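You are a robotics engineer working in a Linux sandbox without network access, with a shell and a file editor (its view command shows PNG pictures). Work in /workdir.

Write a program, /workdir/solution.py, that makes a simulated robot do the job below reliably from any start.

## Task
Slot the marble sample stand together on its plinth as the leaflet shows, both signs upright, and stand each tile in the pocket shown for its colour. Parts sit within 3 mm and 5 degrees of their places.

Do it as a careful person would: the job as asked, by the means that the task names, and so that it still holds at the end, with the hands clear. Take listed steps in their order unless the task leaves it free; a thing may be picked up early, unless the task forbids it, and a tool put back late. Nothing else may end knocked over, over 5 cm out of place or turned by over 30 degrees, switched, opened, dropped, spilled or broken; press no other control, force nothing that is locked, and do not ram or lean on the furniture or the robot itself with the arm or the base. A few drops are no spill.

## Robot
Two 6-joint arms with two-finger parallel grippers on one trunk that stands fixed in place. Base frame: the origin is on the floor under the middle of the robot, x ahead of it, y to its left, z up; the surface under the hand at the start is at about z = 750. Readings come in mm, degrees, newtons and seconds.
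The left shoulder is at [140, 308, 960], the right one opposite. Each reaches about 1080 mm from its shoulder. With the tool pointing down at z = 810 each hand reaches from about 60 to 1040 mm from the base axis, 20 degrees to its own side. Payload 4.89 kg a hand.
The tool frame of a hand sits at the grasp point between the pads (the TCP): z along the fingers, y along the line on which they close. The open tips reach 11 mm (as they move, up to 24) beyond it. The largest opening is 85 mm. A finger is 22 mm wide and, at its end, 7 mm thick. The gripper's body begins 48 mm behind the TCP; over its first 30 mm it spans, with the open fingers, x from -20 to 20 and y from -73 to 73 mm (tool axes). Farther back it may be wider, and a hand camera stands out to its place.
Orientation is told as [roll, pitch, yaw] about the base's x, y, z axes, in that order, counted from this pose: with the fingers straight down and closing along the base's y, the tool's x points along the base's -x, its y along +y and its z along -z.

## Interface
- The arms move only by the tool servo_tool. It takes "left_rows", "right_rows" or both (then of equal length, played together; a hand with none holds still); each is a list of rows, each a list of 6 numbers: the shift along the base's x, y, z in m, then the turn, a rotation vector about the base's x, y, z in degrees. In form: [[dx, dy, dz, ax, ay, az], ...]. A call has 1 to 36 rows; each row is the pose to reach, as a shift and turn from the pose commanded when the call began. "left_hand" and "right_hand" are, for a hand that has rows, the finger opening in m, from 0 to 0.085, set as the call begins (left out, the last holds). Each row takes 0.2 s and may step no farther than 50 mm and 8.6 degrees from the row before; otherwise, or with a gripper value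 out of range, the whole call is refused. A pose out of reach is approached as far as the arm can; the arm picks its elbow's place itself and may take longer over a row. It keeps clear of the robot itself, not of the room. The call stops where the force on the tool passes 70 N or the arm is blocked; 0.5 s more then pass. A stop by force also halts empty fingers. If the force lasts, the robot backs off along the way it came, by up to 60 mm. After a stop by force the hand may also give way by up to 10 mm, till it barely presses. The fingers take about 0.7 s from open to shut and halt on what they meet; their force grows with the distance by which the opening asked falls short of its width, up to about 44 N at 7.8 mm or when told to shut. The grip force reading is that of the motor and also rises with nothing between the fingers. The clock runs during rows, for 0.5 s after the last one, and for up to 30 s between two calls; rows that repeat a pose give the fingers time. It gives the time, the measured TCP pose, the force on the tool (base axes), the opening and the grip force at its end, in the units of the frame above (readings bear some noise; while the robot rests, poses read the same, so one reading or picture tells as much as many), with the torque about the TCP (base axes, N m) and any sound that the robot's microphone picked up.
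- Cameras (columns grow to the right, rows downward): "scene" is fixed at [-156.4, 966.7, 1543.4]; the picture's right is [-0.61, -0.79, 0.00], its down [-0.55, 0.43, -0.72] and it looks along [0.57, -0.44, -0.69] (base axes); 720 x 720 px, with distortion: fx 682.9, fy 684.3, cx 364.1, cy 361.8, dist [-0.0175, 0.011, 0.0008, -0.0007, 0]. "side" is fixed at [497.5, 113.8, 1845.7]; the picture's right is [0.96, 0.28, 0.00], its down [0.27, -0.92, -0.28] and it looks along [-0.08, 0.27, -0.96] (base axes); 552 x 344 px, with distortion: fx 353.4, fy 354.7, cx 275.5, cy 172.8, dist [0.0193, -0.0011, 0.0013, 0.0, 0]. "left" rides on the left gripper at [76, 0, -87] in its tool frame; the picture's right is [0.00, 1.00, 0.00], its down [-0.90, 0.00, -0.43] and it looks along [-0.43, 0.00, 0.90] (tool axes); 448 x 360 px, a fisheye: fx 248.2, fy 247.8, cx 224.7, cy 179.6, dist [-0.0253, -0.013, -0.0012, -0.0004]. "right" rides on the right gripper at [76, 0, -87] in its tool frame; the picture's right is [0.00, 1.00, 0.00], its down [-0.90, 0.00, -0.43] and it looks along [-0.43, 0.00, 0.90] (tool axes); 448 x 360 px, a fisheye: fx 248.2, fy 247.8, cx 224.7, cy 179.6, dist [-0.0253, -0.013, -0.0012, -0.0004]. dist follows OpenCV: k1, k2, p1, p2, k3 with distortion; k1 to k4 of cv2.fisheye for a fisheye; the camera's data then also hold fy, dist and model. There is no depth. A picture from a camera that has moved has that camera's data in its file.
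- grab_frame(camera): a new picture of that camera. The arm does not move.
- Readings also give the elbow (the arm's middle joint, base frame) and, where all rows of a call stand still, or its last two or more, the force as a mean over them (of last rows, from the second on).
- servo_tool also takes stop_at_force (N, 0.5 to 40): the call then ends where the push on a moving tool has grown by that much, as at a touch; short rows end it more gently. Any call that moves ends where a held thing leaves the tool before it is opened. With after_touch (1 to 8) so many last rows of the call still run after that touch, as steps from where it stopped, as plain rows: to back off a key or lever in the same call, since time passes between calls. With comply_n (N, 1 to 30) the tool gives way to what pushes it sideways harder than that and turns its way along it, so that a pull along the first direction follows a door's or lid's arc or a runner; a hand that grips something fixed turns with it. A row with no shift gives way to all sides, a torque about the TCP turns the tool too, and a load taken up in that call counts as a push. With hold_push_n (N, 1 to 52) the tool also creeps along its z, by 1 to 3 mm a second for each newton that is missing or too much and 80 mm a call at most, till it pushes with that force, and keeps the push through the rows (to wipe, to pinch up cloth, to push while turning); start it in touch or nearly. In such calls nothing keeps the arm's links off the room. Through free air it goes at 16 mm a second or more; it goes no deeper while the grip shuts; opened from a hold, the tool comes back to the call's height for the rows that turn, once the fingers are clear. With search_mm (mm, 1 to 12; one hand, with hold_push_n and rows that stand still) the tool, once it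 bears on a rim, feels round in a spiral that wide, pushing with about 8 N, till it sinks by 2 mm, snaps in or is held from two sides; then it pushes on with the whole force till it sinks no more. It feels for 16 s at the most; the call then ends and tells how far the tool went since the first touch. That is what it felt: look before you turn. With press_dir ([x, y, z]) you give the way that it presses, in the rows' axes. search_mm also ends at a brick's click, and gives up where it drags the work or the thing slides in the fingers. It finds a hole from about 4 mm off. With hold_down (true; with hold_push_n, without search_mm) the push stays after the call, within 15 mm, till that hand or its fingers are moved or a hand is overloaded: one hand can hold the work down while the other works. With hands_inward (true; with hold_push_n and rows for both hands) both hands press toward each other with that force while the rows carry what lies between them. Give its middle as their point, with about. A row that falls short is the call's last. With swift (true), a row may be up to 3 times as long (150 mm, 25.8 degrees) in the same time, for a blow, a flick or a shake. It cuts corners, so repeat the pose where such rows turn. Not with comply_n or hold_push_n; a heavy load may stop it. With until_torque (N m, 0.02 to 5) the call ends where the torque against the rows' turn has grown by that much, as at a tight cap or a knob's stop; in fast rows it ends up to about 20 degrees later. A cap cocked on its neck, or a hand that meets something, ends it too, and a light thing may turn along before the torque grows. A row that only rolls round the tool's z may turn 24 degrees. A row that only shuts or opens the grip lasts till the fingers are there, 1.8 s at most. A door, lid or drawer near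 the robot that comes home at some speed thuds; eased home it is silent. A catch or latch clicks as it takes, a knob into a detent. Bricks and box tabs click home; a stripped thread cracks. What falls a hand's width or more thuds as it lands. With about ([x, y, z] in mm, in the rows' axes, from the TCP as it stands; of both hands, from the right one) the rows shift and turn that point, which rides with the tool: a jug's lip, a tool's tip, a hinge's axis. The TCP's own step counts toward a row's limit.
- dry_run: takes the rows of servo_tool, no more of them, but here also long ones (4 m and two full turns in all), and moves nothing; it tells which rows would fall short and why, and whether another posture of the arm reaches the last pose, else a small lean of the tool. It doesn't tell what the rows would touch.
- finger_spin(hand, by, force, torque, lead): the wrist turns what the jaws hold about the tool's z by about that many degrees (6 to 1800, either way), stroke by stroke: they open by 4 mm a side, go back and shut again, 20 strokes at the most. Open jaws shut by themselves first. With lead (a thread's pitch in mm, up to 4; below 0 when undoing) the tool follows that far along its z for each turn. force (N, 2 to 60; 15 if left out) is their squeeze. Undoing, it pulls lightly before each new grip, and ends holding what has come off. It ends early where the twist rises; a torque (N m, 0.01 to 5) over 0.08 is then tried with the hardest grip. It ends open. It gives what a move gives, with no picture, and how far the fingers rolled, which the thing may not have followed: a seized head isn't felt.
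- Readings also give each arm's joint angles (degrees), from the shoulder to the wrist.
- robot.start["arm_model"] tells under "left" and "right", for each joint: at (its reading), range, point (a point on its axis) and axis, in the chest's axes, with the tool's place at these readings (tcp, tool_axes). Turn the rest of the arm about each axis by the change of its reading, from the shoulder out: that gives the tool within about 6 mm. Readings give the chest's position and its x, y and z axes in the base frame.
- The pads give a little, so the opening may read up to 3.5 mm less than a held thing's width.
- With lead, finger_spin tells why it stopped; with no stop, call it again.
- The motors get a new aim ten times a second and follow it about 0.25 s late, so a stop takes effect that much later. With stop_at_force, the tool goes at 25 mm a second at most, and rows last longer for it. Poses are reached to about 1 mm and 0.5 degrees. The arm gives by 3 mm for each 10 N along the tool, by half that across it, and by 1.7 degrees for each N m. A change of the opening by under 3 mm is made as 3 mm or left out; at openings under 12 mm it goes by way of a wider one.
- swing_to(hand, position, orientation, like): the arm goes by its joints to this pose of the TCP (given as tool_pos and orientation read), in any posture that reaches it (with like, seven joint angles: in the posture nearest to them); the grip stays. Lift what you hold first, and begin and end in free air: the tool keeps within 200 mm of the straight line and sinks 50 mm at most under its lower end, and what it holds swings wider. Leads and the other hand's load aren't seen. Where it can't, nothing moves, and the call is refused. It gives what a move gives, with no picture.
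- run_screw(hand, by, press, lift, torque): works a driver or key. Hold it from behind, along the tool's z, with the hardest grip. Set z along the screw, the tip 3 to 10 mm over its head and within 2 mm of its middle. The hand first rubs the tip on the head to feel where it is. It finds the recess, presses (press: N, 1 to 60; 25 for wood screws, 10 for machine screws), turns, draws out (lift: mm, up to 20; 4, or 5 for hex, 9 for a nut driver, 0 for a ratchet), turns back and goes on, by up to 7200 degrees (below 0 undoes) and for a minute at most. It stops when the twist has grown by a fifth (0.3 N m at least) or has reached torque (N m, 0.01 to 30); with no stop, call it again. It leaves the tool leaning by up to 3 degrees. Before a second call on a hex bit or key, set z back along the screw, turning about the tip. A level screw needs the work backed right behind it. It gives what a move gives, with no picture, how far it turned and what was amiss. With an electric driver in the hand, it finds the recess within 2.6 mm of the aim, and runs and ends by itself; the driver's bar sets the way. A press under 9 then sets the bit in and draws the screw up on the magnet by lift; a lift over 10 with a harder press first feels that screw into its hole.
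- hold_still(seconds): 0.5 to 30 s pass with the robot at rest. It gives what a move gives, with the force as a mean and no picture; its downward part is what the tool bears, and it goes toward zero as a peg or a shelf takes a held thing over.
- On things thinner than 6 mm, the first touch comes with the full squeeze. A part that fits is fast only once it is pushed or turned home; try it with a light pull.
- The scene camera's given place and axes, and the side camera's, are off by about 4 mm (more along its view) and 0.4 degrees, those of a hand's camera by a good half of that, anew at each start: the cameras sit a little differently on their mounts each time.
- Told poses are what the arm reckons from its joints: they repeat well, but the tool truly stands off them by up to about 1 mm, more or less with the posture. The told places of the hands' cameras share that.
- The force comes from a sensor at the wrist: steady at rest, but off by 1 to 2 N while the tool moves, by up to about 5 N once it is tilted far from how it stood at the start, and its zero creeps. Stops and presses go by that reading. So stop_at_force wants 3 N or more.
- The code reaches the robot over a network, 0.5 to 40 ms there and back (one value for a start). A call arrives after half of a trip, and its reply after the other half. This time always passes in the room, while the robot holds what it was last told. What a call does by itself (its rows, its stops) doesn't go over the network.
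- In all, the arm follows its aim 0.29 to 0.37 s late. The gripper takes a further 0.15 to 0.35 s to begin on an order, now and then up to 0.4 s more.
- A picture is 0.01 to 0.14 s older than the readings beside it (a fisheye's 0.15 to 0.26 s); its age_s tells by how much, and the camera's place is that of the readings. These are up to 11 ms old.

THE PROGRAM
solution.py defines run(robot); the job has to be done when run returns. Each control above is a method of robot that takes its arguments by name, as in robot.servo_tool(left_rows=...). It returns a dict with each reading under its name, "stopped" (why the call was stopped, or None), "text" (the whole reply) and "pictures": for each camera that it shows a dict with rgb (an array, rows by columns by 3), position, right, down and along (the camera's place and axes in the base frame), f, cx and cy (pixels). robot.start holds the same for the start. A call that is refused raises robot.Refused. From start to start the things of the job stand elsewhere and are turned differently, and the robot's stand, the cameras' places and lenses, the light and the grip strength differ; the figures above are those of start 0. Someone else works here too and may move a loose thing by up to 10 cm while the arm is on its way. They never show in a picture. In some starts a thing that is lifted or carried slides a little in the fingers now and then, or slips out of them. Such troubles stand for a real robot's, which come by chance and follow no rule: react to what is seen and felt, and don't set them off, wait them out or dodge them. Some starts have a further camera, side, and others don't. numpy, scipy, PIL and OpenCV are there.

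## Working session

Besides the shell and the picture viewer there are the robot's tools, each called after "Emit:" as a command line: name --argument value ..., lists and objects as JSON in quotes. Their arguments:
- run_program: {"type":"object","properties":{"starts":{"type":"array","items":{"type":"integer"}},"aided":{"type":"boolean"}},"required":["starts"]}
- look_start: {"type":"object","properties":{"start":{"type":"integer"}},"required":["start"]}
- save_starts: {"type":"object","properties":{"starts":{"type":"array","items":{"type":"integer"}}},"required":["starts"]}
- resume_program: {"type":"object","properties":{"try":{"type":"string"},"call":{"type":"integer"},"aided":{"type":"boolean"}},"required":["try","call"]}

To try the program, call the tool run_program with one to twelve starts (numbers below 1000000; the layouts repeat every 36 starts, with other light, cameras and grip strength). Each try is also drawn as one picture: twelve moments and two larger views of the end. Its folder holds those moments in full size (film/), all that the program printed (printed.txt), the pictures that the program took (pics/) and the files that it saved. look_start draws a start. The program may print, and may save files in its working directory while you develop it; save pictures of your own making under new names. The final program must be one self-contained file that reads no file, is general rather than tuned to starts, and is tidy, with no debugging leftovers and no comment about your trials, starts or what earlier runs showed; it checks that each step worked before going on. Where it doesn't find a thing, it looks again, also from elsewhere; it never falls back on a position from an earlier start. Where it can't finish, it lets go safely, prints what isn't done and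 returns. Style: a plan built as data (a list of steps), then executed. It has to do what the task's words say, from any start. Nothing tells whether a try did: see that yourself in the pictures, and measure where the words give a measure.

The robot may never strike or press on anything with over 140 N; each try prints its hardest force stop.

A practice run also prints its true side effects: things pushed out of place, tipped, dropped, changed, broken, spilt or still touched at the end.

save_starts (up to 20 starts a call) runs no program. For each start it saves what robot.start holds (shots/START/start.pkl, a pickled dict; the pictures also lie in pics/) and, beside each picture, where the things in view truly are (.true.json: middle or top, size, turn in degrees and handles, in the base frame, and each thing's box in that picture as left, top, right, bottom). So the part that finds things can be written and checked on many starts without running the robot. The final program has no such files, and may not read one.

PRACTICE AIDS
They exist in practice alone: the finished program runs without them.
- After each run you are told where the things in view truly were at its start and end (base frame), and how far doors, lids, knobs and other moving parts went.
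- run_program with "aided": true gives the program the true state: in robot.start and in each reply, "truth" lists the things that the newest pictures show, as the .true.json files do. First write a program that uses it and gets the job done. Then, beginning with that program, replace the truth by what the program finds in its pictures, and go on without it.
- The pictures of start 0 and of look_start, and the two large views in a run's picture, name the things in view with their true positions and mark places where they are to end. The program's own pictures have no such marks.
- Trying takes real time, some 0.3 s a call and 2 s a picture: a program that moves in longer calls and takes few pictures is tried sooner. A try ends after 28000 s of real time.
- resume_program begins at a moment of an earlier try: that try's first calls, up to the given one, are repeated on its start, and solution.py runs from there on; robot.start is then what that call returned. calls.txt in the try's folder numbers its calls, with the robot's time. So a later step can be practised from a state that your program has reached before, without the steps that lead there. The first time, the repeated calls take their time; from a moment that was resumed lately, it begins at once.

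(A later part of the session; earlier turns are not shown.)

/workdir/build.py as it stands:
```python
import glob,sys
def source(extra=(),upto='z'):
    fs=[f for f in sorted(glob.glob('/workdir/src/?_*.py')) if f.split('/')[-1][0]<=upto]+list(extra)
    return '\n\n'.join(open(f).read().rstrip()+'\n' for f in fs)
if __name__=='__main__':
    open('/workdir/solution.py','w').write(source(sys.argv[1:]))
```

```bash
cd /workdir && cat src/g_grips.py; cat dev_run.py; cat tb.sh
```

```text
# ---------------------------------------------------------------- choosing grips

SMALLEST_PAD, FAIR_PAD, FULL_PAD = 55.0, 90.0, 440.0
LAST_RESORT, WORST = 250.0, 1e3
BACK_OFF, HAND_OVER_SPARE = 90.0, 16.0


def opening_for(width, spare=4.5):
    return round(max(width + spare, 14.0), 1)


def hand_solids(width):
    """The hand, both shut on a part of that width and just open."""
    return np.vstack([gripper(opening_for(width)), gripper(width)[:10]])


def shows_slide(shape, tool):
    """Whether the hand's camera sees an edge of the held part that runs from one finger's side to the other's."""
    camera = tool @ CAMERA_MOUNT
    points = shape.points[np.abs(shape.tangents @ tool[:3, 1]) > 0.9]
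    _, down, along = apply(inverse(camera), points).T
    points = points[(down > -0.72 * along) & (down < 0.5 * along)]
    return not hidden(blocks(shape.boxes), camera[:3, 3], points).all()


class Grips:
    """The ways to hold a kind of part: tool poses in the part's frame, with their widths and costs."""

    def __init__(self, kind):
        boxes, found = kind.shape.boxes, []
        pad = np.stack(np.meshgrid(np.arange(-10, 11, 2.0), 0, -np.arange(0.5, 37, 1.0)), axis=-1).reshape(-1, 3)
        for axis, spots in kind.holds:
            k = axis.argmax()
            for spot, sign, angle in itertools.product(spots, (-1, 1), np.arange(0, 360, 7.5)):
                way = turn(angle * axis) @ np.roll(axis, 1)
                rotation = np.column_stack([np.cross(sign * axis, way), sign * axis, way])
                points = spot + pad @ rotation.T
                over = np.delete((points[:, None] > boxes[:, 0]) & (points[:, None] < boxes[:, 1]), k, axis=2).all(axis=2)
                lows = np.where(over, boxes[:, 0, k], np.inf).min(axis=1)
                highs = np.where(over, boxes[:, 1, k], -np.inf).max(axis=1)
                width, touching = highs.max() - lows.min(), (lows == lows.min()) & (highs == highs.max())
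                area = 2 * touching.sum()
                if 0 < width < FULL_OPENING - 10 and area >= SMALLEST_PAD:
                    tip = spot + axis * (lows.min() + width / 2 - spot[k])
                    lever = points[touching].mean(axis=0) - kind.pivot
                    cost = (3 * max(1 - area / FULL_PAD, 0) ** 2 + max(FAIR_PAD - area, 0) / 3
                            + (np.linalg.norm(np.delete(lever, k)) / 55) ** 2)
                    found.append((frame(tip - tip_reach(width) * way, rotation), round(width, 1), cost))
        tools, widths, costs = map(np.array, zip(*found))
        free = np.zeros(len(tools), bool)
        for width in set(widths):
            hand = np.delete(hand_solids(width), [0, 5, 17, 22], axis=0)
            free[widths == width] = clearance(moved(hand, tools[widths == width]), blocks(boxes), limit=2) > 1
        self.tools, self.widths = tools[free], widths[free]
        self.costs = costs[free] + [1.5 * (not shows_slide(kind.shape, tool)) for tool in self.tools]

    def add(self, tools, widths, costs):
        self.tools, self.widths, self.costs = np.vstack([self.tools, tools]), np.append(self.widths, widths), np.append(self.costs, costs)

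    def level(self, pose):
        """Adds grips on two edges of the part as it leans at that pose: turned toward level about the lower finger's tip."""
        slopes = np.abs((pose @ self.tools)[:, 2, 1])
        chosen = (slopes > 0.05) & (slopes < 0.55) & (self.widths > 20)
        tools, widths, costs = pose @ self.tools[chosen], self.widths[chosen], self.costs[chosen]
        uphill = tools[:, :3, 1] * np.sign(tools[:, 2, 1, None])
        tips = tools[:, :3, 3] + tip_reach(widths)[:, None] * tools[:, :3, 2] - widths[:, None] / 2 * uphill
        turns = np.degrees(np.cross(uphill, unit(uphill * (1, 1, 0))))
        for share, rise in itertools.product((0.45, 1.0), (0.3, 1.6)) if chosen.any() else []:
            self.add(inverse(pose) @ frame(tips + rise * Z, turn(share * turns)) @ frame(-tips) @ tools, widths, costs + 4 * share + 3 * rise)


@cache
def grips_of(kind):
    return Grips(kind)


def stand_off(tools, hand, top):
    """The shifts that take the fingers just over a height, as straight up as the plane of the pads allows."""
    up = unit(Z - tools[..., 2, 1, None] * tools[..., :3, 1])
    rise = np.maximum(top + 8 - lowest(moved(hand[:10], tools)), 10)
    return up * (rise / np.maximum(up[..., 2], 0.1))[..., None]


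def room_down(arm, tools, hand, top, fixed, limit=10.0):
    """The least room that the arm has on its way down to these tool poses at a part whose top is so high."""
    shifts = stand_off(tools, hand, top)
    return np.minimum(clearance(arm.solids(tools, hand), fixed, shifts, limit),
                      clearance(arm.solids(shifted(tools, shifts), hand), fixed, 200 * Z, limit))


@dataclass
class Transfer:
    """One pick and put, with the tool's pose in the part's frame as the hold.

    The target is the part's goal, to be let go so far above it; or a stage; or where the other hand's transfer takes over.
    """
    arm: Arm
    hold: np.ndarray
    width: float
    target: np.ndarray
    cost: float
    final: bool = False
    drop: float = 0.0
    onward: object = None


class Planner:
    """Finds how to take one part to a goal: at once, or with a change of grip on the way."""

    def __init__(self, world, part, keep_off=(), askew=False):
        self.world, self.part, self.grips, self.keep_off = world, part, copy.copy(grips_of(part.kind)), keep_off
        if askew:
            self.grips.level(part.pose)
        self.held = np.zeros(len(self.grips.costs), bool)
        if part.parent:
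            self.grips.add([inverse(part.local)], min(self.grips.widths, key=lambda width: abs(width - part.parent.holding)), 2.0)
            self.held = np.append(self.held, True)
        self.fixed = {arm: world.obstacles(arm, part, parked=True) for arm in world.arms}

    def strain(self, arm, tools):
        """What reach, tilt and earlier failures cost at these tool poses."""
        tilt = angle_between(tools[..., :3, 2], -Z)
        slack = np.minimum(arm.slack(tools), arm.slack(shifted(tools, 40 * Z)) + 1)
        failures = sum((np.linalg.norm(tools[..., :2, 3] - pose[:2, 3], axis=-1) < 60)
                       & (dot(tools[..., :3, :3], pose[:3, :3]).sum(axis=-1) > 2.8) for pose in arm.missed)
        return np.where((slack > 2) & (tilt < 100), (tilt / 42) ** 2 + np.maximum(12 - slack, 0) / 6 + 8 * failures, WORST)

    def rate(self, arm, pose, so_far, fixed=None):
        """Adds to each grip's cost what it takes to come down to the part at that pose, and to go up again."""
        tools, top = pose @ self.grips.tools, apply(pose, self.part.kind.shape.corners)[:, 2].max()
        costs = so_far + self.strain(arm, tools) + np.where(np.abs(tools[:, 2, 1]) < 0.8, 5 * tools[:, 2, 1] ** 2, WORST)
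        for width in set(self.grips.widths):
            chosen = (self.grips.widths == width) & (costs < WORST)
            if chosen.any():
                room = room_down(arm, tools[chosen], hand_solids(width), top, self.fixed[arm] if fixed is None else fixed, 5)
                room += self.held[chosen]
                costs[chosen] += np.where(room > -0.8, 1.5 * (1 - room / 5) ** 2 + 20 * np.maximum(-room, 0), WORST)
        return costs

    def finishes(self, arm, goal, drops, so_far):
        """For each grip its least cost with the put at the goal, and the target and drop that give it."""
        ways = [(goal @ symmetry, drop) for symmetry in self.part.kind.symmetries for drop in drops]
        costs, back = [], self.world.plinth.pose[:3, 1]
        for target, drop in ways:
            cameras = (target @ self.grips.tools @ CAMERA_MOUNT)[:, :3, 3]
            behind = np.clip((cameras - goal[:3, 3]) @ back / 60, 0, 1)
            turning = gap(target, self.part.pose)[1] / 180 if self.part.parent else 0
            costs.append(self.rate(arm, shifted(target, drop * Z), so_far + 3 * behind + drop / 5 + turning))
        return np.min(costs, axis=0), [ways[k] for k in np.argmin(costs, axis=0)]

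    def transfer(self, arm, costs, target):
        best = costs.argmin()
        return Transfer(arm, self.grips.tools[best], self.grips.widths[best], target, costs[best])

    def bare_spots(self, count=6):
        """Spots on the bare table between the trays, the plinth and the leaflet, roomy and near ones first."""
        world = self.world
        spots = world.plinth.pose[:3, 3] + np.array(grid(15, 24))
        posts = beam(spots + Z, spots + 2 * Z, 1, 1, X)[:, None]
        others = np.vstack([thing.solids for thing in world.things if thing is not self.part])
        rooms = np.minimum(clearance(posts, others, 40 * Z, limit=70), world.inland(spots) + 15)
        merits = np.where(rooms > 20, rooms + 100 - np.linalg.norm(spots - self.part.centre, axis=1) / 20, 0)
        for _ in range(count):
            if merits.any():
                yield spots[merits.argmax()]
            merits[np.linalg.norm(spots - spots[merits.argmax()], axis=1) < 60] = 0

    def exposure(self, spots):
        """What it costs to set the part down far away, near the table's edge, or close to what it is to make way for."""
        costs = np.linalg.norm(spots - self.part.centre, axis=1) / 200 + 3 * np.maximum(1 - self.world.inland(spots) / 120, 0)
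        return costs + sum(20 * (np.linalg.norm(spots - spot, axis=1) < 130) for spot in self.keep_off)

    def stages(self, picks, puts):
        """Poses in which the part could stand by itself on the bare table, each with its cost; the most hopeful first."""
        world, grips, spots, found = self.world, self.grips, list(self.bare_spots()), []
        others = np.vstack([thing.solids for thing in world.things if thing is not self.part])
        for rest, tipping in self.part.kind.stands if spots else []:
            poses = np.array([frame(spot, turn(yaw * Z)) @ rest for spot in spots for yaw in range(0, 360, 15)])
            room = clearance(moved(blocks([self.part.kind.shape.bounds]), poses), others, 200 * Z, limit=40)
            blocked = np.abs((rest @ grips.tools)[:, 2, 1]) > 0.5
            for width in set(grips.widths):
                blocked[grips.widths == width] |= lowest(moved(hand_solids(width), rest @ grips.tools[grips.widths == width])) < -0.5

            def hope(ends):
                return np.min([(self.strain(arm, poses[:, None] @ grips.tools[few]) + costs[few] + WORST * blocked[few]).min(axis=1)
                               for arm, costs in ends.items() for few in [np.argsort(costs + WORST * blocked)[:120]]], axis=0)

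            costs = (8 / tipping) ** 2 + 2 * (1 - room / 40) + self.exposure(poses[:, :3, 3])
            hopes = costs + hope(picks) + np.minimum(hope(puts), WORST / 2) + world.random.random(len(poses))
            found += [(hopes[k], poses[k], costs[k]) for k in np.flatnonzero((room > 12) & (hopes < WORST))]
        return [(pose, cost) for _, pose, cost in sorted(found, key=lambda stage: stage[0])]

    def by_stage(self, picks, puts):
        """Transfers to a stage from which a second one can finish; failing that, from which the search can start afresh."""
        options = []
        for pose, cost in self.stages(picks, puts)[:50]:
            first = min((self.transfer(arm, self.rate(arm, pose, costs), pose) for arm, costs in picks.items()),
                        key=lambda transfer: transfer.cost)
            if first.cost < WORST:
                second = min(self.rate(arm, pose, costs).min() for arm, costs in puts.items())
                first.cost += cost + min(second, WORST / 2 + 20 * self.world.random.random())
                options.append(first)
                if sum(option.cost < WORST / 2 for option in options) >= 8:
                    break
        return options

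    def shared(self, hold, width):
        """Which grips the other hand can take, and this one can leave, while this one holds the part so."""
        tools, free = self.grips.tools, np.zeros(len(self.held), bool)
        giver = moved(np.vstack([gripper(width), gripper(opening_for(width, 10))]), hold)
        for own in set(self.grips.widths):
            chosen = self.grips.widths == own
            takers = moved(np.vstack([gripper(own), gripper(opening_for(own, HAND_OVER_SPARE))[:10]]), tools[chosen])
            free[chosen] = np.minimum(clearance(takers, giver, -BACK_OFF * tools[chosen, :3, 2], 5),
                                      clearance(takers, giver, BACK_OFF * hold[:3, 2], 5)) > 4
        return free & (angle_between(tools[:, :3, 2], hold[:3, 2]) > 70)

    def meeting(self, first, second):
        """A pose of the part, in the air over the work, at which both arms can hold it; or None."""
        world, shape = self.world, self.part.kind.shape
        spots = [(*thing.centre[:2], world.table + height) for thing in (world.plinth, *world.trays) if thing.known
                 for height in (180, 240, 300)]
        poses = frame(np.array(spots)[:, None], Rotation.random(3000, random_state=0).as_matrix()).reshape(-1, 4, 4)
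        poses = poses @ frame(-shape.centre)
        costs = sum(self.strain(half.arm, poses @ half.hold) for half in (first, second)) + (poses[:, 2, 3] - world.table) / 200
        for pose in poses[np.argsort(costs)[:min(60, np.count_nonzero(costs < WORST))]]:
            load = blocks(shape.boxes, pose)
            ways = [np.array([pose @ half.hold, pose @ half.hold @ frame(-BACK_OFF * Z)]) for half in (first, second)]
            arms = [half.arm.solids(way, gripper(opening_for(half.width, HAND_OVER_SPARE))) for half, way in zip((first, second), ways)]
            rooms = [clearance(load, self.fixed[first.arm], 200 * Z, 30) - 20, clearance(arms[0][0, -4:], arms[1][0], limit=30) - 20]
            for k, half in enumerate((first, second)):
                rooms += [half.arm.slack(ways[k]).min() - 3, clearance(arms[k], self.fixed[half.arm], 200 * Z, 30).min() - 20,
                          clearance(arms[k][1], np.vstack([arms[1 - k][0], load]), 200 * Z, 30) - 15]
            if min(rooms) > 0:
                return pose
        return None

    def by_other_hand(self, picks, puts):
        """Transfers to the other hand, in a grip to go on with: by way of a stage, at once, or else by handing back."""
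        options = []
        for giver, costs in picks.items():
            for k in np.argsort(costs)[:min(12, np.count_nonzero(costs < WORST)):3]:
                first = Transfer(giver, self.grips.tools[k], self.grips.widths[k], None, costs[k])
                taker, takes = self.world.other(giver), WORST * (~self.shared(first.hold, first.width) | self.held)
                onward = sorted(self.by_stage({taker: takes + self.grips.costs}, puts), key=lambda transfer: transfer.cost)[:3]
                onward.append(self.transfer(taker, takes + np.minimum(puts.get(taker, WORST), LAST_RESORT + self.grips.costs), None))
                for second in (second for second in onward if second.cost < WORST / 2):
                    meeting = self.meeting(first, second)
                    if meeting is not None:
                        options.append(replace(first, target=meeting, onward=second, cost=first.cost + second.cost + 10))
                        break
                if any(option.cost < LAST_RESORT for option in options):
                    return options
        return options

    def picks(self):
        """For each arm that can take the part as it lies, or that holds it, the cost of each grip."""
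        picks = ({self.part.parent: np.where(self.held, 0, WORST)} if self.part.parent else
                 {arm: self.rate(arm, self.part.pose, self.grips.costs) for arm in self.world.working})
        return {arm: costs for arm, costs in picks.items() if (costs < WORST).any()}

    def in_the_way(self, pose):
        """Loose parts that keep the hand from the part at that pose: for each grip those that do, the fewest first."""
        others, groups = [other for other in self.world.loose if other is not self.part], {}
        for arm in self.world.working if others else []:
            costs = self.rate(arm, pose, self.grips.costs, self.world.obstacles(arm, self.part, *others, parked=True))
            hits = np.array([self.rate(arm, pose, costs, other.solids) >= WORST for other in others])
            for k in np.flatnonzero((costs < WORST) & hits.any(axis=0)):
                group = tuple(itertools.compress(others, hits[:, k]))
                groups[group] = min(groups.get(group, WORST), costs[k] + sum(other.kind.shape.size.max() / 12 for other in group))
        return sorted(groups, key=groups.get)

    def aside(self):
        """A transfer to a stage from which the part can be picked up again, or None."""
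        picks = self.picks()
        options = self.by_stage(picks, {arm: self.grips.costs for arm in self.world.working}) if picks else []
        return min(options, key=lambda option: option.cost, default=None)

    def plan(self, goal, drops=(0,)):
        """The next transfer on the way to the goal, or None."""
        part, working, picks, options = self.part, self.world.working, self.picks(), []
        for arm in (arm for arm in picks if arm in working):
            costs, ways = self.finishes(arm, goal, drops, picks[arm] + part.doubt)
            target, drop = ways[costs.argmin()]
            options.append(replace(self.transfer(arm, costs, target), final=True, drop=drop))
        for enough, search in ((14, self.by_stage), (WORST / 2, self.by_other_hand)):
            if picks and all(option.cost > enough for option in options):
                options += search(picks, {arm: self.finishes(arm, goal, drops, self.grips.costs)[0] for arm in working})
        options = [option for option in options if option.cost < WORST]
        return min(options, key=lambda option: option.cost + 6 * (not option.final), default=None)
def spy(cls, name, after):
    old = getattr(cls, name)
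    def new(self, *a, **k):
        r = old(self, *a, **k); after(self, r, *a, **k); return r
    setattr(cls, name, new)
def f1(v): return '(' + ' '.join(f'{x:.1f}' for x in np.ravel(v)) + ')'
def dp(a, b):
    d = inverse(a) @ b; return f1(d[:3, 3]) + f1(turn_of(d))
def log(*a): LOG['notes'].append(' '.join(map(str, a)))
def true_error(part):
    T = LOG['views'][-1]['truth']
    key = {'brass plate': 'plate', 'header sign': 'header'}.get(part.name, part.name.split()[0])
    T = [t for t in T or [] if key in t['name']]
    if not T or not part.known: return ''
    t = min(T, key=lambda t: np.linalg.norm(part.centre - t['centre']))
    return 'ERR' + f1((part.centre - t['centre']) @ part.pose[:3, :3]) + f't{t.get("tilt")}/{angle_between(np.abs(part.pose[2, :3]).max() * Z, Z):.0f}'
def watch(robot):
    def stamp(): return f'[{robot.now:.0f}s #{robot.ncalls} v{len(LOG["views"]) - 1}]'
    global print
    import builtins
    def print(*a):
        log('  !!', stamp(), *a)
        if 'complete' in str(a) or 'Not done' in str(a) or 'Traceback' in str(a): builtins.print(stamp(), *a)
    oi = World.__init__
    def init(self, r): oi(self, r); LOG['world'] = self
    World.__init__ = init
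    def chosen(self, r, step):
        part, t = r
        log(stamp(), step.label + ('' if part.kind is step.kind else ' <' + part.name + '>'), t.arm.name[0], 'final' if t.final else 'HAND' if t.onward else 'STAGE', f'c{t.cost:.1f} w{t.width:.0f} drop{t.drop} tip', f1(apply(t.hold, (0, 0, tip_reach(t.width)))), 'way', f1(t.hold[:3, 2]))
        self.cur = step
    spy(Fitter, 'choose', chosen)
    of = Fitter.fit
    def fit(self, step):
        w = self.world; LOG['steps'].append(dict(call=robot.ncalls, label=step.label, state=snapshot(w), fitted=[w.parts.index(p) for p in LOG['order']]))
        self.cur = step; of(self, step); LOG['order'].append(step.part)
    Fitter.fit = fit
    spy(Scout, 'read_leaflet', lambda self, r: (LOG.update(colours=r), log(stamp(), 'surveyed', [t.name for t in (*self.world.trays, *self.world.parts) if not t.known])))
    spy(Scout, 'seek', lambda self, r, around: log('  ', stamp(), 'seek', [p.name for p in (*self.world.trays, *self.world.parts) if not p.known]))
    oj = Scout.judge
    def judge(self, *a): r = oj(self, *a); self.merits = getattr(self, 'merits', [])[-12:] + [r]; return r
    Scout.judge = judge
    oc = Scout.confirm
    def confirm(self, part, views):
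        before = part.pose
        try: oc(self, part, views)
        finally:
            if part.known: log('  ', stamp(), f'confirm {self.merits[-1]:.2f}', dp(before, part.pose), f'z{part.heights.min() - 750:.1f} tilt{angle_between(np.abs(part.pose[2, :3]).max() * Z, Z):.1f}', true_error(part))
            else: log('  ', stamp(), f'confirm {self.merits[-1]:.2f} gone')
    Scout.confirm = confirm
    spy(Fitter, 'pick', lambda self, r, part, t: log('  ', stamp(), f'held w{t.arm.opening:.1f} F', f1(t.arm.force)))
    oh = Scout.follow_held
    def follow_held(self, view, part):
        a = part.local; e = true_error(part); r = oh(self, view, part); d = part.local @ inverse(a)
        log('  ', stamp(), f'in hand {r:.2f}', f1(d[:3, 3]) + f1(turn_of(d)), e if max(gap(d, np.eye(4))) > 1 else '', true_error(part)); return r
    Scout.follow_held = follow_held
    ofs = Scout.fit_stand
    def fit_stand(self, views, pose):
        r = ofs(self, views, pose); log('        ', stamp(), f'stand {r:.2f}', dp(pose, self.world.plinth.pose)); return r
    Scout.fit_stand = fit_stand
    def res(self, r, arm, unloaded, points):
        part = self.world.held(arm); g = self.goal(self.cur)
        log('     ', stamp(), f'give {r:.1f} F', f1(arm.force - unloaded[0]), 'M', f1(10 * (arm.moment - unloaded[1])), 'at', f1(apply(inverse(g) @ part.pose, self.cur.points) - self.cur.points))
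    spy(Fitter, 'resisted', res)
    def checked(self, r, step, views):
        n = 1 + 3 * len(step.rims); part = step.part
        log('  ', stamp(), f'seat {step.label} {r} {self.merits[-n]:.2f}/{max(self.merits[-n:]):.2f}', dp(self.world.plinth.pose @ step.place, part.pose), true_error(part))
    spy(Scout, 'check_seat', checked)
    ogo = Arm.go
    def go(self, poses, opening=None, *a, **k):
        ogo(self, poses, opening, *a, **k)
        if opening is not None and not len(poses): log('     ', stamp(), f'grip {opening:.1f}->{self.opening:.1f} F', f1(self.force), 'lag', f1(self.pose[:3, 3] - self.aim[:3, 3]))
    Arm.go = go
    spy(Fitter, 'hand_over', lambda self, r, part, t: log('  ', stamp(), f'handed w{t.onward.arm.opening:.1f} F', f1(t.onward.arm.force)))
    ors = Scout.read_sign
    def read_sign(self, sign):
        a = sign.pose; ors(self, sign); log('  ', stamp(), 'read_sign', dp(a, sign.pose))
    Scout.read_sign = read_sign
    if 'sabotage' in globals(): sabotage(robot)
real_run = run
def run(robot):
    instrument(robot); watch(robot); LOG['steps'], LOG['order'] = [], []
    try: real_run(robot)
    except Exception:
        import traceback; print(traceback.format_exc()[-700:])
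    finally:
        w = LOG.pop('world'); LOG.pop('order'); dump(robot, w); open('notes.txt', 'w').write('\n'.join(LOG['notes']) + '\n')
#!/bin/bash
# tb.sh RUN [N] [STARTS]: troubles of a run, repeats folded
for d in $(ls -d runs/$1_start${3:-*} | sort -t t -k3 -n); do echo "== ${d#runs/}"; grep -E '!!| seek \[.+\]|HAND|STAGE' $d/notes.txt | sed -E 's/  */ /g; s/ !! //; s/^ //; s/: the (left|right) arm was stopped: stopped in/:/; s/; the commanded.*//; s/the //g; s/ tip \(.*//; s/ #[0-9]+//; s/ has slid.*/ slid/; s/ drop0.0//' | uniq -c -f2 | sed -E 's/^ *1 //; s/^ *([0-9]+) /\1x /' | cut -c1-100 | head -${2:-40}; done
```

```bash
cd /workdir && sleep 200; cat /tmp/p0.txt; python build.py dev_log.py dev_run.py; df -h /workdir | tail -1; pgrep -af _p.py
```

```text
18 lF1w5|lF0w10|lF1w10|lF1w22|lF0w22|lS11w25lF4w22|lF0w6|lF0w54|lF0w54|lF5w54|lF0w54|lF0w54|lF5w54|lF0w54|lF0w54|lF5w54| 488s
/dev/vda        252G  7.3G   74G   9% /
```

Emit:
run_program --starts '[36,37,38,39,40,41,42,43,44,45,46,47]' --aided false

```text
start 36: the program ran to its end; ended at 757 s after 384 calls; force stops 0; side effects: none; picture: runs/025_start36/film.png
truly, at the start (base frame, mm): slate plinth middle [522.0, 461.0, 760.0], turned 178.0 degrees; stepped side middle [543.0, 845.0, 829.0], turned -90.0 degrees; stepped side middle [477.0, 64.0, 829.0], turned -97.0 degrees; sample rail middle [334.0, 684.0, 774.0], turned -115.0 degrees; white marble tile middle [531.0, 234.0, 784.0], turned -97.0 degrees; pink marble tile middle [488.0, 765.0, 784.0], turned -90.0 degrees; yellow marble tile middle [461.0, 146.0, 784.0], turned -97.0 degrees; sample rail middle [661.0, 746.0, 761.0], turned 94.0 degrees; red marble tile middle [558.0, 670.0, 784.0], turned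 -90.0 degrees; green marble tile middle [412.0, 248.0, 784.0], turned -97.0 degrees; blue marble tile middle [558.0, 765.0, 784.0], turned -90.0 degrees; sample rail middle [344.0, 180.0, 774.0], turned -97.0 degrees; orange marble tile middle [521.0, 140.0, 784.0], turned -97.0 degrees; purple marble tile middle [472.0, 241.0, 784.0], turned -97.0 degrees; black marble tile middle [488.0, 670.0, 784.0], turned -90.0 degrees; header sign middle [587.0, 152.0, 779.0], turned -97.0 degrees
truly, at the end (base frame, mm): slate plinth middle [522.0, 461.0, 760.0], turned 178.0 degrees; stepped side middle [414.0, 458.0, 833.0], turned 178.0 degrees; stepped side middle [629.0, 451.0, 833.0], turned 178.0 degrees; sample rail middle [523.0, 499.0, 787.0], turned -2.0 degrees; white marble tile middle [589.0, 496.0, 816.0], turned 179.0 degrees; pink marble tile middle [523.0, 499.0, 816.0], turned 178.0 degrees; yellow marble tile middle [457.0, 501.0, 816.0], turned 177.0 degrees; sample rail middle [521.0, 427.0, 835.0], turned -2.0 degrees; red marble tile middle [587.0, 460.0, 840.0], turned -2.0 degrees; green marble tile middle [522.0, 463.0, 840.0], turned 178.0 degrees; blue marble tile middle [455.0, 465.0, 840.0], turned -3.0 degrees; sample rail middle [521.0, 463.0, 811.0], turned 178.0 degrees; orange marble tile middle [587.0, 424.0, 864.0], turned 178.0 degrees; purple marble tile middle [521.0, 427.0, 864.0], turned 178.0 degrees; black marble tile middle [455.0, 429.0, 864.0], turned -2.0 degrees; header sign middle [519.0, 402.0, 911.0], turned -2.0 degrees
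[757s #384 v112] The stand is complete.

start 37: the program ran to its end; ended at 750 s after 398 calls; force stops 0; side effects: none; picture: runs/025_start37/film.png
truly, at the start (base frame, mm): slate plinth middle [750.0, -103.0, 760.0], turned -133.0 degrees; stepped side middle [1033.0, 172.0, 829.0], turned -134.0 degrees; stepped side middle [466.0, -378.0, 829.0], turned -137.0 degrees; sample rail middle [834.0, 223.0, 774.0], turned -134.0 degrees; white marble tile middle [618.0, -284.0, 784.0], turned -137.0 degrees; pink marble tile middle [938.0, 151.0, 784.0], turned -134.0 degrees; yellow marble tile middle [507.0, -305.0, 784.0], turned -137.0 degrees; sample rail middle [906.0, 211.0, 774.0], turned 54.0 degrees; red marble tile middle [924.0, 34.0, 784.0], turned -134.0 degrees; green marble tile middle [536.0, -196.0, 784.0], turned -137.0 degrees; blue marble tile middle [989.0, 103.0, 784.0], turned -134.0 degrees; sample rail middle [391.0, -221.0, 774.0], turned -138.0 degrees; orange marble tile middle [548.0, -349.0, 784.0], turned -137.0 degrees; purple marble tile middle [577.0, -240.0, 784.0], turned -137.0 degrees; black marble tile middle [873.0, 82.0, 784.0], turned -134.0 degrees; header sign middle [607.0, -383.0, 779.0], turned -137.0 degrees
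truly, at the end (base frame, mm): slate plinth middle [750.0, -103.0, 760.0], turned -133.0 degrees; stepped side middle [681.0, -186.0, 833.0], turned -133.0 degrees; stepped side middle [828.0, -28.0, 833.0], turned -133.0 degrees; sample rail middle [722.0, -77.0, 787.0], turned -133.0 degrees; white marble tile middle [767.0, -29.0, 816.0], turned 47.0 degrees; pink marble tile middle [722.0, -77.0, 816.0], turned 47.0 degrees; yellow marble tile middle [677.0, -126.0, 816.0], turned 47.0 degrees; sample rail middle [749.0, -101.0, 811.0], turned 47.0 degrees; red marble tile middle [794.0, -53.0, 840.0], turned -133.0 degrees; green marble tile middle [749.0, -102.0, 840.0], turned 47.0 degrees; blue marble tile middle [704.0, -150.0, 840.0], turned -133.0 degrees; sample rail middle [775.0, -126.0, 835.0], turned -133.0 degrees; orange marble tile middle [820.0, -78.0, 864.0], turned 47.0 degrees; purple marble tile middle [775.0, -126.0, 864.0], turned -133.0 degrees; black marble tile middle [730.0, -174.0, 864.0], turned -133.0 degrees; header sign middle [793.0, -143.0, 911.0], turned -133.0 degrees
[750s #398 v117] The stand is complete.

start 38: the program ran to its end; ended at 707 s after 382 calls; force stops 0; side effects: none; picture: runs/025_start38/film.png
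truly, at the start (base frame, mm): slate plinth middle [647.0, 391.0, 760.0], turned 94.0 degrees; stepped side middle [629.0, 792.0, 829.0], turned -93.0 degrees; stepped side middle [608.0, 5.0, 829.0], turned -90.0 degrees; sample rail middle [452.0, 693.0, 774.0], turned 86.0 degrees; white marble tile middle [643.0, 180.0, 784.0], turned -90.0 degrees; pink marble tile middle [570.0, 714.0, 784.0], turned -93.0 degrees; yellow marble tile middle [583.0, 85.0, 784.0], turned -90.0 degrees; sample rail middle [501.0, 697.0, 774.0], turned -93.0 degrees; red marble tile middle [636.0, 616.0, 784.0], turned -93.0 degrees; green marble tile middle [523.0, 180.0, 784.0], turned -90.0 degrees; blue marble tile middle [640.0, 711.0, 784.0], turned -93.0 degrees; sample rail middle [402.0, 195.0, 761.0], turned 86.0 degrees; orange marble tile middle [643.0, 85.0, 784.0], turned -90.0 degrees; purple marble tile middle [583.0, 180.0, 784.0], turned -90.0 degrees; black marble tile middle [566.0, 619.0, 784.0], turned -93.0 degrees; header sign middle [708.0, 105.0, 779.0], turned -90.0 degrees
truly, at the end (base frame, mm): slate plinth middle [647.0, 391.0, 760.0], turned 94.0 degrees; stepped side middle [634.0, 499.0, 833.0], turned 94.0 degrees; stepped side middle [648.0, 283.0, 833.0], turned 94.0 degrees; sample rail middle [649.0, 391.0, 811.0], turned -86.0 degrees; white marble tile middle [690.0, 328.0, 816.0], turned -87.0 degrees; pink marble tile middle [686.0, 393.0, 816.0], turned -86.0 degrees; yellow marble tile middle [681.0, 459.0, 816.0], turned 94.0 degrees; sample rail middle [686.0, 394.0, 787.0], turned -86.0 degrees; red marble tile middle [653.0, 325.0, 840.0], turned -86.0 degrees; green marble tile middle [649.0, 391.0, 840.0], turned -87.0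 degrees; blue marble tile middle [645.0, 457.0, 840.0], turned -86.0 degrees; sample rail middle [613.0, 389.0, 835.0], turned 94.0 degrees; orange marble tile middle [617.0, 323.0, 864.0], turned -86.0 degrees; purple marble tile middle [613.0, 388.0, 864.0], turned -86.0 degrees; black marble tile middle [609.0, 455.0, 864.0], turned -86.0 degrees; header sign middle [588.0, 387.0, 911.0], turned 94.0 degrees
[706s #382 v115] The stand is complete.

start 39: the program ran to its end; ended at 726 s after 387 calls; force stops 0; side effects: none; picture: runs/025_start39/film.png
truly, at the start (base frame, mm): slate plinth middle [513.0, 389.0, 760.0], turned -90.0 degrees; stepped side middle [557.0, 777.0, 829.0], turned -97.0 degrees; stepped side middle [502.0, 6.0, 829.0], turned -89.0 degrees; sample rail middle [327.0, 771.0, 772.0], turned 101.0 degrees; white marble tile middle [534.0, 182.0, 784.0], turned -89.0 degrees; pink marble tile middle [492.0, 704.0, 784.0], turned -97.0 degrees; yellow marble tile middle [476.0, 85.0, 784.0], turned -89.0 degrees; sample rail middle [422.0, 693.0, 774.0], turned -97.0 degrees; red marble tile middle [550.0, 601.0, 784.0], turned -97.0 degrees; green marble tile middle [414.0, 179.0, 784.0], turned -89.0 degrees; blue marble tile middle [562.0, 696.0, 784.0], turned -97.0 degrees; sample rail middle [351.0, 189.0, 774.0], turned 102.0 degrees; orange marble tile middle [536.0, 87.0, 784.0], turned -89.0 degrees; purple marble tile middle [474.0, 180.0, 784.0], turned -89.0 degrees; black marble tile middle [480.0, 610.0, 784.0], turned -97.0 degrees; header sign middle [600.0, 108.0, 779.0], turned -89.0 degrees
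truly, at the end (base frame, mm): slate plinth middle [513.0, 389.0, 760.0], turned -90.0 degrees; stepped side middle [519.0, 497.0, 833.0], turned -90.0 degrees; stepped side middle [520.0, 281.0, 833.0], turned -90.0 degrees; sample rail middle [547.0, 390.0, 835.0], turned -90.0 degrees; white marble tile middle [475.0, 455.0, 816.0], turned -90.0 degrees; pink marble tile middle [474.0, 389.0, 816.0], turned 90.0 degrees; yellow marble tile middle [475.0, 323.0, 816.0], turned -90.0 degrees; sample rail middle [475.0, 389.0, 787.0], turned 90.0 degrees; red marble tile middle [511.0, 456.0, 840.0], turned 91.0 degrees; green marble tile middle [511.0, 390.0, 840.0], turned -90.0 degrees; blue marble tile middle [512.0, 324.0, 840.0], turned 90.0 degrees; sample rail middle [511.0, 390.0, 811.0], turned -89.0 degrees; orange marble tile middle [547.0, 456.0, 864.0], turned 90.0 degrees; purple marble tile middle [547.0, 389.0, 864.0], turned -90.0 degrees; black marble tile middle [548.0, 324.0, 864.0], turned 90.0 degrees; header sign middle [572.0, 390.0, 911.0], turned 90.0 degrees
[726s #387 v113] The stand is complete.

start 40: the program ran to its end; ended at 678 s after 360 calls; force stops 0; side effects: none; picture: runs/025_start40/film.png
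truly, at the start (base frame, mm): slate plinth middle [458.0, 554.0, 760.0], turned -100.0 degrees; stepped side middle [493.0, 945.0, 829.0], turned -90.0 degrees; stepped side middle [463.0, 161.0, 829.0], turned -90.0 degrees; sample rail middle [313.0, 845.0, 774.0], turned -90.0 degrees; white marble tile middle [497.0, 336.0, 784.0], turned -90.0 degrees; pink marble tile middle [438.0, 865.0, 784.0], turned -90.0 degrees; yellow marble tile middle [438.0, 241.0, 784.0], turned -90.0 degrees; sample rail middle [370.0, 845.0, 774.0], turned -90.0 degrees; red marble tile middle [508.0, 770.0, 784.0], turned -90.0 degrees; green marble tile middle [377.0, 336.0, 784.0], turned -90.0 degrees; blue marble tile middle [508.0, 865.0, 784.0], turned -90.0 degrees; sample rail middle [331.0, 160.0, 774.0], turned -88.0 degrees; orange marble tile middle [498.0, 241.0, 784.0], turned -90.0 degrees; purple marble tile middle [437.0, 336.0, 784.0], turned -90.0 degrees; black marble tile middle [438.0, 770.0, 784.0], turned -90.0 degrees; header sign middle [563.0, 261.0, 779.0], turned -90.0 degrees
truly, at the end (base frame, mm): slate plinth middle [458.0, 554.0, 760.0], turned -100.0 degrees; stepped side middle [483.0, 660.0, 833.0], turned -100.0 degrees; stepped side middle [446.0, 447.0, 833.0], turned -100.0 degrees; sample rail middle [456.0, 554.0, 811.0], turned 80.0 degrees; white marble tile middle [432.0, 626.0, 816.0], turned -100.0 degrees; pink marble tile middle [421.0, 561.0, 816.0], turned -100.0 degrees; yellow marble tile middle [410.0, 496.0, 816.0], turned -100.0 degrees; sample rail middle [492.0, 548.0, 835.0], turned -100.0 degrees; red marble tile middle [468.0, 619.0, 840.0], turned 81.0 degrees; green marble tile middle [457.0, 555.0, 840.0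], turned -100.0 degrees; blue marble tile middle [445.0, 489.0, 840.0], turned 81.0 degrees; sample rail middle [421.0, 561.0, 787.0], turned 80.0 degrees; orange marble tile middle [503.0, 613.0, 864.0], turned -100.0 degrees; purple marble tile middle [492.0, 548.0, 864.0], turned -100.0 degrees; black marble tile middle [481.0, 483.0, 864.0], turned 80.0 degrees; header sign middle [516.0, 544.0, 911.0], turned 80.0 degrees
[678s #360 v107] The stand is complete.

start 41: the program did not end by itself; ended at 12951 s after 2335 calls; force stops 0; side effects: none; picture: runs/025_start41/film.png
truly, at the start (base frame, mm): slate plinth middle [772.0, -10.0, 760.0], turned -132.0 degrees; stepped side middle [1053.0, 271.0, 829.0], turned -136.0 degrees; stepped side middle [504.0, -285.0, 829.0], turned -135.0 degrees; sample rail middle [856.0, 332.0, 774.0], turned -136.0 degrees; white marble tile middle [653.0, -186.0, 784.0], turned -135.0 degrees; pink marble tile middle [957.0, 255.0, 784.0], turned -136.0 degrees; yellow marble tile middle [543.0, -211.0, 784.0], turned -135.0 degrees; sample rail middle [896.0, 290.0, 774.0], turned -136.0 degrees; red marble tile middle [937.0, 139.0, 784.0], turned -136.0 degrees; green marble tile middle [568.0, -101.0, 784.0], turned -135.0 degrees; blue marble tile middle [1005.0, 205.0, 784.0], turned -136.0 degrees; sample rail middle [472.0, -112.0, 774.0], turned -135.0 degrees; orange marble tile middle [585.0, -253.0, 784.0], turned -135.0 degrees; purple marble tile middle [610.0, -144.0, 784.0], turned -135.0 degrees; black marble tile middle [888.0, 189.0, 784.0], turned -136.0 degrees; header sign middle [646.0, -285.0, 779.0], turned -135.0 degrees
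truly, at the end (base frame, mm): slate plinth middle [772.0, -10.0, 760.0], turned -132.0 degrees; stepped side middle [1053.0, 271.0, 829.0], turned -136.0 degrees; stepped side middle [504.0, -285.0, 829.0], turned -135.0 degrees; sample rail middle [856.0, 332.0, 774.0], turned -136.0 degrees; white marble tile middle [653.0, -186.0, 784.0], turned -135.0 degrees; pink marble tile middle [957.0, 255.0, 784.0], turned -137.0 degrees; yellow marble tile middle [543.0, -211.0, 784.0], turned -135.0 degrees; sample rail middle [896.0, 290.0, 774.0], turned -136.0 degrees; red marble tile middle [944.0, 132.0, 784.0], turned -136.0 degrees; green marble tile middle [568.0, -101.0, 784.0], turned -135.0 degrees; blue marble tile middle [1005.0, 205.0, 784.0], turned -136.0 degrees; sample rail middle [472.0, -112.0, 774.0], turned -135.0 degrees; orange marble tile middle [585.0, -253.0, 784.0], turned -135.0 degrees; purple marble tile middle [610.0, -144.0, 784.0], turned -135.0 degrees; black marble tile middle [888.0, 189.0, 784.0], turned -136.0 degrees; header sign middle [646.0, -285.0, 779.0], turned -135.0 degrees

start 42: the program ran to its end; ended at 648 s after 357 calls; force stops 0; side effects: none; picture: runs/025_start42/film.png
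truly, at the start (base frame, mm): slate plinth middle [598.0, 443.0, 760.0], turned -83.0 degrees; stepped side middle [599.0, 849.0, 829.0], turned -99.0 degrees; stepped side middle [561.0, 53.0, 829.0], turned -91.0 degrees; sample rail middle [384.0, 690.0, 774.0], turned 95.0 degrees; white marble tile middle [598.0, 228.0, 784.0], turned -91.0 degrees; pink marble tile middle [532.0, 779.0, 784.0], turned -99.0 degrees; yellow marble tile middle [537.0, 134.0, 784.0], turned -91.0 degrees; sample rail middle [462.0, 770.0, 774.0], turned -99.0 degrees; red marble tile middle [586.0, 674.0, 784.0], turned -99.0 degrees; green marble tile middle [478.0, 229.0, 784.0], turned -91.0 degrees; blue marble tile middle [601.0, 768.0, 784.0], turned -99.0 degrees; sample rail middle [374.0, 236.0, 773.0], turned -116.0 degrees; orange marble tile middle [597.0, 133.0, 784.0], turned -91.0 degrees; purple marble tile middle [538.0, 229.0, 784.0], turned -91.0 degrees; black marble tile middle [517.0, 685.0, 784.0], turned -99.0 degrees; header sign middle [662.0, 152.0, 779.0], turned -91.0 degrees
truly, at the end (base frame, mm): slate plinth middle [598.0, 443.0, 760.0], turned -83.0 degrees; stepped side middle [617.0, 337.0, 833.0], turned -83.0 degrees; stepped side middle [591.0, 551.0, 833.0], turned -83.0 degrees; sample rail middle [560.0, 438.0, 787.0], turned -83.0 degrees; white marble tile middle [553.0, 504.0, 816.0], turned -83.0 degrees; pink marble tile middle [561.0, 439.0, 816.0], turned 97.0 degrees; yellow marble tile middle [569.0, 373.0, 816.0], turned -83.0 degrees; sample rail middle [596.0, 443.0, 811.0], turned 97.0 degrees; red marble tile middle [588.0, 508.0, 840.0], turned 97.0 degrees; green marble tile middle [596.0, 443.0, 840.0], turned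 -83.0 degrees; blue marble tile middle [604.0, 377.0, 840.0], turned 97.0 degrees; sample rail middle [632.0, 448.0, 835.0], turned -83.0 degrees; orange marble tile middle [624.0, 513.0, 864.0], turned -83.0 degrees; purple marble tile middle [632.0, 447.0, 864.0], turned -83.0 degrees; black marble tile middle [640.0, 382.0, 864.0], turned 97.0 degrees; header sign middle [656.0, 450.0, 911.0], turned 97.0 degrees
[648s #357 v107] The stand is complete.

start 43: the program ran to its end; ended at 685 s after 359 calls; force stops 0; side effects: none; picture: runs/025_start43/film.png
truly, at the start (base frame, mm): slate plinth middle [560.0, 402.0, 760.0], turned -12.0 degrees; stepped side middle [595.0, 777.0, 829.0], turned -104.0 degrees; stepped side middle [534.0, -9.0, 829.0], turned -89.0 degrees; sample rail middle [383.0, 774.0, 774.0], turned 58.0 degrees; white marble tile middle [566.0, 166.0, 784.0], turned -89.0 degrees; pink marble tile middle [522.0, 713.0, 784.0], turned -104.0 degrees; yellow marble tile middle [508.0, 70.0, 784.0], turned -89.0 degrees; sample rail middle [451.0, 710.0, 774.0], turned -104.0 degrees; red marble tile middle [567.0, 603.0, 784.0], turned -104.0 degrees; green marble tile middle [446.0, 164.0, 784.0], turned -89.0 degrees; blue marble tile middle [590.0, 695.0, 784.0], turned -104.0 degrees; sample rail middle [374.0, 6.0, 774.0], turned -96.0 degrees; orange marble tile middle [568.0, 71.0, 784.0], turned -89.0 degrees; purple marble tile middle [506.0, 165.0, 784.0], turned -89.0 degrees; black marble tile middle [499.0, 620.0, 784.0], turned -104.0 degrees; header sign middle [633.0, 92.0, 779.0], turned -89.0 degrees
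truly, at the end (base frame, mm): slate plinth middle [560.0, 402.0, 760.0], turned -12.0 degrees; stepped side middle [456.0, 432.0, 833.0], turned -12.0 degrees; stepped side middle [667.0, 385.0, 833.0], turned -12.0 degrees; sample rail middle [560.0, 400.0, 811.0], turned 168.0 degrees; white marble tile middle [487.0, 380.0, 816.0], turned -13.0 degrees; pink marble tile middle [552.0, 365.0, 816.0], turned -13.0 degrees; yellow marble tile middle [617.0, 352.0, 816.0], turned 168.0 degrees; sample rail middle [552.0, 366.0, 787.0], turned 168.0 degrees; red marble tile middle [496.0, 414.0, 840.0], turned -12.0 degrees; green marble tile middle [560.0, 400.0, 840.0], turned -13.0 degrees; blue marble tile middle [625.0, 386.0, 840.0], turned -12.0 degrees; sample rail middle [568.0, 436.0, 835.0], turned -12.0 degrees; orange marble tile middle [504.0, 450.0, 864.0], turned 168.0 degrees; purple marble tile middle [568.0, 436.0, 864.0], turned -13.0 degrees; black marble tile middle [633.0, 422.0, 864.0], turned -13.0 degrees; header sign middle [573.0, 460.0, 911.0], turned 168.0 degrees
[685s #359 v106] The stand is complete.

start 44: the program ran to its end; ended at 662 s after 359 calls; force stops 0; side effects: none; picture: runs/025_start44/film.png
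truly, at the start (base frame, mm): slate plinth middle [495.0, 451.0, 760.0], turned -103.0 degrees; stepped side middle [535.0, 848.0, 829.0], turned -88.0 degrees; stepped side middle [508.0, 55.0, 829.0], turned -90.0 degrees; sample rail middle [339.0, 844.0, 774.0], turned 81.0 degrees; white marble tile middle [543.0, 230.0, 784.0], turned -90.0 degrees; pink marble tile middle [483.0, 766.0, 784.0], turned -88.0 degrees; yellow marble tile middle [483.0, 135.0, 784.0], turned -90.0 degrees; sample rail middle [416.0, 743.0, 774.0], turned -88.0 degrees; red marble tile middle [557.0, 673.0, 784.0], turned -88.0 degrees; green marble tile middle [423.0, 230.0, 784.0], turned -90.0 degrees; blue marble tile middle [553.0, 768.0, 784.0], turned -88.0 degrees; sample rail middle [340.0, 144.0, 774.0], turned 70.0 degrees; orange marble tile middle [543.0, 135.0, 784.0], turned -90.0 degrees; purple marble tile middle [483.0, 230.0, 784.0], turned -90.0 degrees; black marble tile middle [487.0, 671.0, 784.0], turned -88.0 degrees; header sign middle [608.0, 155.0, 779.0], turned -90.0 degrees
truly, at the end (base frame, mm): slate plinth middle [495.0, 451.0, 760.0], turned -103.0 degrees; stepped side middle [476.0, 345.0, 833.0], turned -103.0 degrees; stepped side middle [526.0, 555.0, 833.0], turned -103.0 degrees; sample rail middle [528.0, 443.0, 835.0], turned -103.0 degrees; white marble tile middle [474.0, 524.0, 816.0], turned -104.0 degrees; pink marble tile middle [458.0, 460.0, 816.0], turned 76.0 degrees; yellow marble tile middle [443.0, 396.0, 816.0], turned -104.0 degrees; sample rail middle [458.0, 460.0, 787.0], turned 77.0 degrees; red marble tile middle [509.0, 516.0, 840.0], turned 77.0 degrees; green marble tile middle [493.0, 452.0, 840.0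], turned -104.0 degrees; blue marble tile middle [478.0, 387.0, 840.0], turned 77.0 degrees; sample rail middle [493.0, 451.0, 811.0], turned 77.0 degrees; orange marble tile middle [543.0, 507.0, 864.0], turned -103.0 degrees; purple marble tile middle [528.0, 444.0, 864.0], turned -104.0 degrees; black marble tile middle [513.0, 379.0, 864.0], turned 77.0 degrees; header sign middle [552.0, 438.0, 911.0], turned 77.0 degrees
[662s #359 v106] The stand is complete.

start 45: the program ran to its end; ended at 644 s after 332 calls; force stops 0; side effects: none; picture: runs/025_start45/film.png
truly, at the start (base frame, mm): slate plinth middle [734.0, -104.0, 760.0], turned -141.0 degrees; stepped side middle [1056.0, 162.0, 829.0], turned -143.0 degrees; stepped side middle [455.0, -396.0, 829.0], turned -134.0 degrees; sample rail middle [832.0, 239.0, 774.0], turned -157.0 degrees; white marble tile middle [603.0, -295.0, 784.0], turned -134.0 degrees; pink marble tile middle [959.0, 158.0, 784.0], turned -143.0 degrees; yellow marble tile middle [493.0, -322.0, 784.0], turned -134.0 degrees; sample rail middle [902.0, 201.0, 774.0], turned -143.0 degrees; red marble tile middle [925.0, 45.0, 784.0], turned -143.0 degrees; green marble tile middle [516.0, -212.0, 784.0], turned -134.0 degrees; blue marble tile middle [1001.0, 102.0, 784.0], turned -143.0 degrees; sample rail middle [469.0, -170.0, 774.0], turned -127.0 degrees; orange marble tile middle [536.0, -363.0, 784.0], turned -134.0 degrees; purple marble tile middle [560.0, -253.0, 784.0], turned -134.0 degrees; black marble tile middle [883.0, 101.0, 784.0], turned -143.0 degrees; header sign middle [597.0, -394.0, 779.0], turned -134.0 degrees
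truly, at the end (base frame, mm): slate plinth middle [734.0, -104.0, 760.0], turned -141.0 degrees; stepped side middle [655.0, -177.0, 833.0], turned -141.0 degrees; stepped side middle [822.0, -40.0, 833.0], turned -141.0 degrees; sample rail middle [733.0, -102.0, 811.0], turned 39.0 degrees; white marble tile middle [603.0, -295.0, 784.0], turned -134.0 degrees; pink marble tile middle [959.0, 158.0, 784.0], turned -143.0 degrees; yellow marble tile middle [493.0, -322.0, 784.0], turned -134.0 degrees; sample rail middle [755.0, -130.0, 835.0], turned -141.0 degrees; red marble tile middle [925.0, 45.0, 784.0], turned -143.0 degrees; green marble tile middle [516.0, -212.0, 784.0], turned -134.0 degrees; blue marble tile middle [1001.0, 102.0, 784.0], turned -143.0 degrees; sample rail middle [710.0, -74.0, 787.0], turned -141.0 degrees; orange marble tile middle [807.0, -89.0, 864.0], turned -140.0 degrees; purple marble tile middle [751.0, -134.0, 869.0], turned 39.0 degrees; black marble tile middle [704.0, -172.0, 864.0], turned -141.0 degrees; header sign middle [771.0, -149.0, 911.0], turned 39.0 degrees
[644s #332 v99] Not done: the purple tile, the red tile, the blue tile, the green tile, the white tile, the yellow tile, the pink tile

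start 46: the program ran to its end; ended at 711 s after 393 calls; force stops 0; side effects: none; picture: runs/025_start46/film.png
truly, at the start (base frame, mm): slate plinth middle [507.0, 501.0, 760.0], turned -86.0 degrees; stepped side middle [510.0, 908.0, 829.0], turned -83.0 degrees; stepped side middle [487.0, 92.0, 829.0], turned -93.0 degrees; sample rail middle [331.0, 677.0, 774.0], turned 88.0 degrees; white marble tile middle [532.0, 265.0, 784.0], turned -93.0 degrees; pink marble tile middle [464.0, 822.0, 784.0], turned -83.0 degrees; yellow marble tile middle [467.0, 174.0, 784.0], turned -93.0 degrees; sample rail middle [399.0, 794.0, 774.0], turned -83.0 degrees; red marble tile middle [545.0, 735.0, 784.0], turned -83.0 degrees; green marble tile middle [413.0, 272.0, 784.0], turned -93.0 degrees; blue marble tile middle [534.0, 830.0, 784.0], turned -83.0 degrees; sample rail middle [329.0, 275.0, 774.0], turned 63.0 degrees; orange marble tile middle [527.0, 170.0, 784.0], turned -93.0 degrees; purple marble tile middle [472.0, 269.0, 784.0], turned -93.0 degrees; black marble tile middle [475.0, 727.0, 784.0], turned -83.0 degrees; header sign middle [593.0, 186.0, 779.0], turned -93.0 degrees
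truly, at the end (base frame, mm): slate plinth middle [507.0, 501.0, 760.0], turned -86.0 degrees; stepped side middle [520.0, 393.0, 833.0], turned -86.0 degrees; stepped side middle [506.0, 609.0, 833.0], turned -86.0 degrees; sample rail middle [469.0, 498.0, 787.0], turned 94.0 degrees; white marble tile middle [465.0, 564.0, 816.0], turned -86.0 degrees; pink marble tile middle [469.0, 498.0, 816.0], turned -86.0 degrees; yellow marble tile middle [473.0, 433.0, 816.0], turned -87.0 degrees; sample rail middle [504.0, 501.0, 811.0], turned 94.0 degrees; red marble tile middle [500.0, 567.0, 840.0], turned 94.0 degrees; green marble tile middle [504.0, 501.0, 840.0], turned -86.0 degrees; blue marble tile middle [509.0, 435.0, 840.0], turned 94.0 degrees; sample rail middle [541.0, 503.0, 835.0], turned -86.0 degrees; orange marble tile middle [537.0, 569.0, 864.0], turned -86.0 degrees; purple marble tile middle [541.0, 503.0, 864.0], turned -86.0 degrees; black marble tile middle [545.0, 437.0, 864.0], turned -86.0 degrees; header sign middle [565.0, 504.0, 911.0], turned 94.0 degrees
[711s #393 v118] The stand is complete.

start 47: the program ran to its end; ended at 865 s after 459 calls; force stops 0; side effects: none; picture: runs/025_start47/film.png
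truly, at the start (base frame, mm): slate plinth middle [758.0, -35.0, 760.0], turned 105.0 degrees; stepped side middle [1050.0, 235.0, 829.0], turned -135.0 degrees; stepped side middle [455.0, -323.0, 829.0], turned -137.0 degrees; sample rail middle [852.0, 292.0, 774.0], turned -135.0 degrees; white marble tile middle [607.0, -230.0, 784.0], turned -137.0 degrees; pink marble tile middle [955.0, 217.0, 784.0], turned -135.0 degrees; yellow marble tile middle [496.0, -251.0, 784.0], turned -137.0 degrees; sample rail middle [892.0, 251.0, 774.0], turned -135.0 degrees; red marble tile middle [937.0, 101.0, 784.0], turned -135.0 degrees; green marble tile middle [525.0, -142.0, 784.0], turned -137.0 degrees; blue marble tile middle [1004.0, 168.0, 784.0], turned -135.0 degrees; sample rail middle [422.0, -95.0, 773.0], turned 65.0 degrees; orange marble tile middle [537.0, -294.0, 784.0], turned -137.0 degrees; purple marble tile middle [566.0, -186.0, 784.0], turned -137.0 degrees; black marble tile middle [887.0, 150.0, 784.0], turned -135.0 degrees; header sign middle [596.0, -328.0, 779.0], turned -137.0 degrees
truly, at the end (base frame, mm): slate plinth middle [758.0, -35.0, 760.0], turned 105.0 degrees; stepped side middle [725.0, 67.0, 833.0], turned 105.0 degrees; stepped side middle [780.0, -142.0, 833.0], turned 105.0 degrees; sample rail middle [796.0, -26.0, 787.0], turned -75.0 degrees; white marble tile middle [813.0, -90.0, 816.0], turned 105.0 degrees; pink marble tile middle [795.0, -21.0, 821.0], turned -75.0 degrees; yellow marble tile middle [780.0, 38.0, 816.0], turned -75.0 degrees; sample rail middle [760.0, -35.0, 811.0], turned 105.0 degrees; red marble tile middle [777.0, -99.0, 840.0], turned -76.0 degrees; green marble tile middle [760.0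, -35.0, 840.0], turned -76.0 degrees; blue marble tile middle [744.0, 28.0, 840.0], turned 105.0 degrees; sample rail middle [725.0, -44.0, 835.0], turned 105.0 degrees; orange marble tile middle [742.0, -108.0, 864.0], turned 105.0 degrees; purple marble tile middle [725.0, -44.0, 864.0], turned 104.0 degrees; black marble tile middle [709.0, 19.0, 864.0], turned 105.0 degrees; header sign middle [701.0, -51.0, 911.0], turned 105.0 degrees
[865s #459 v133] Not done: the pink tile
```

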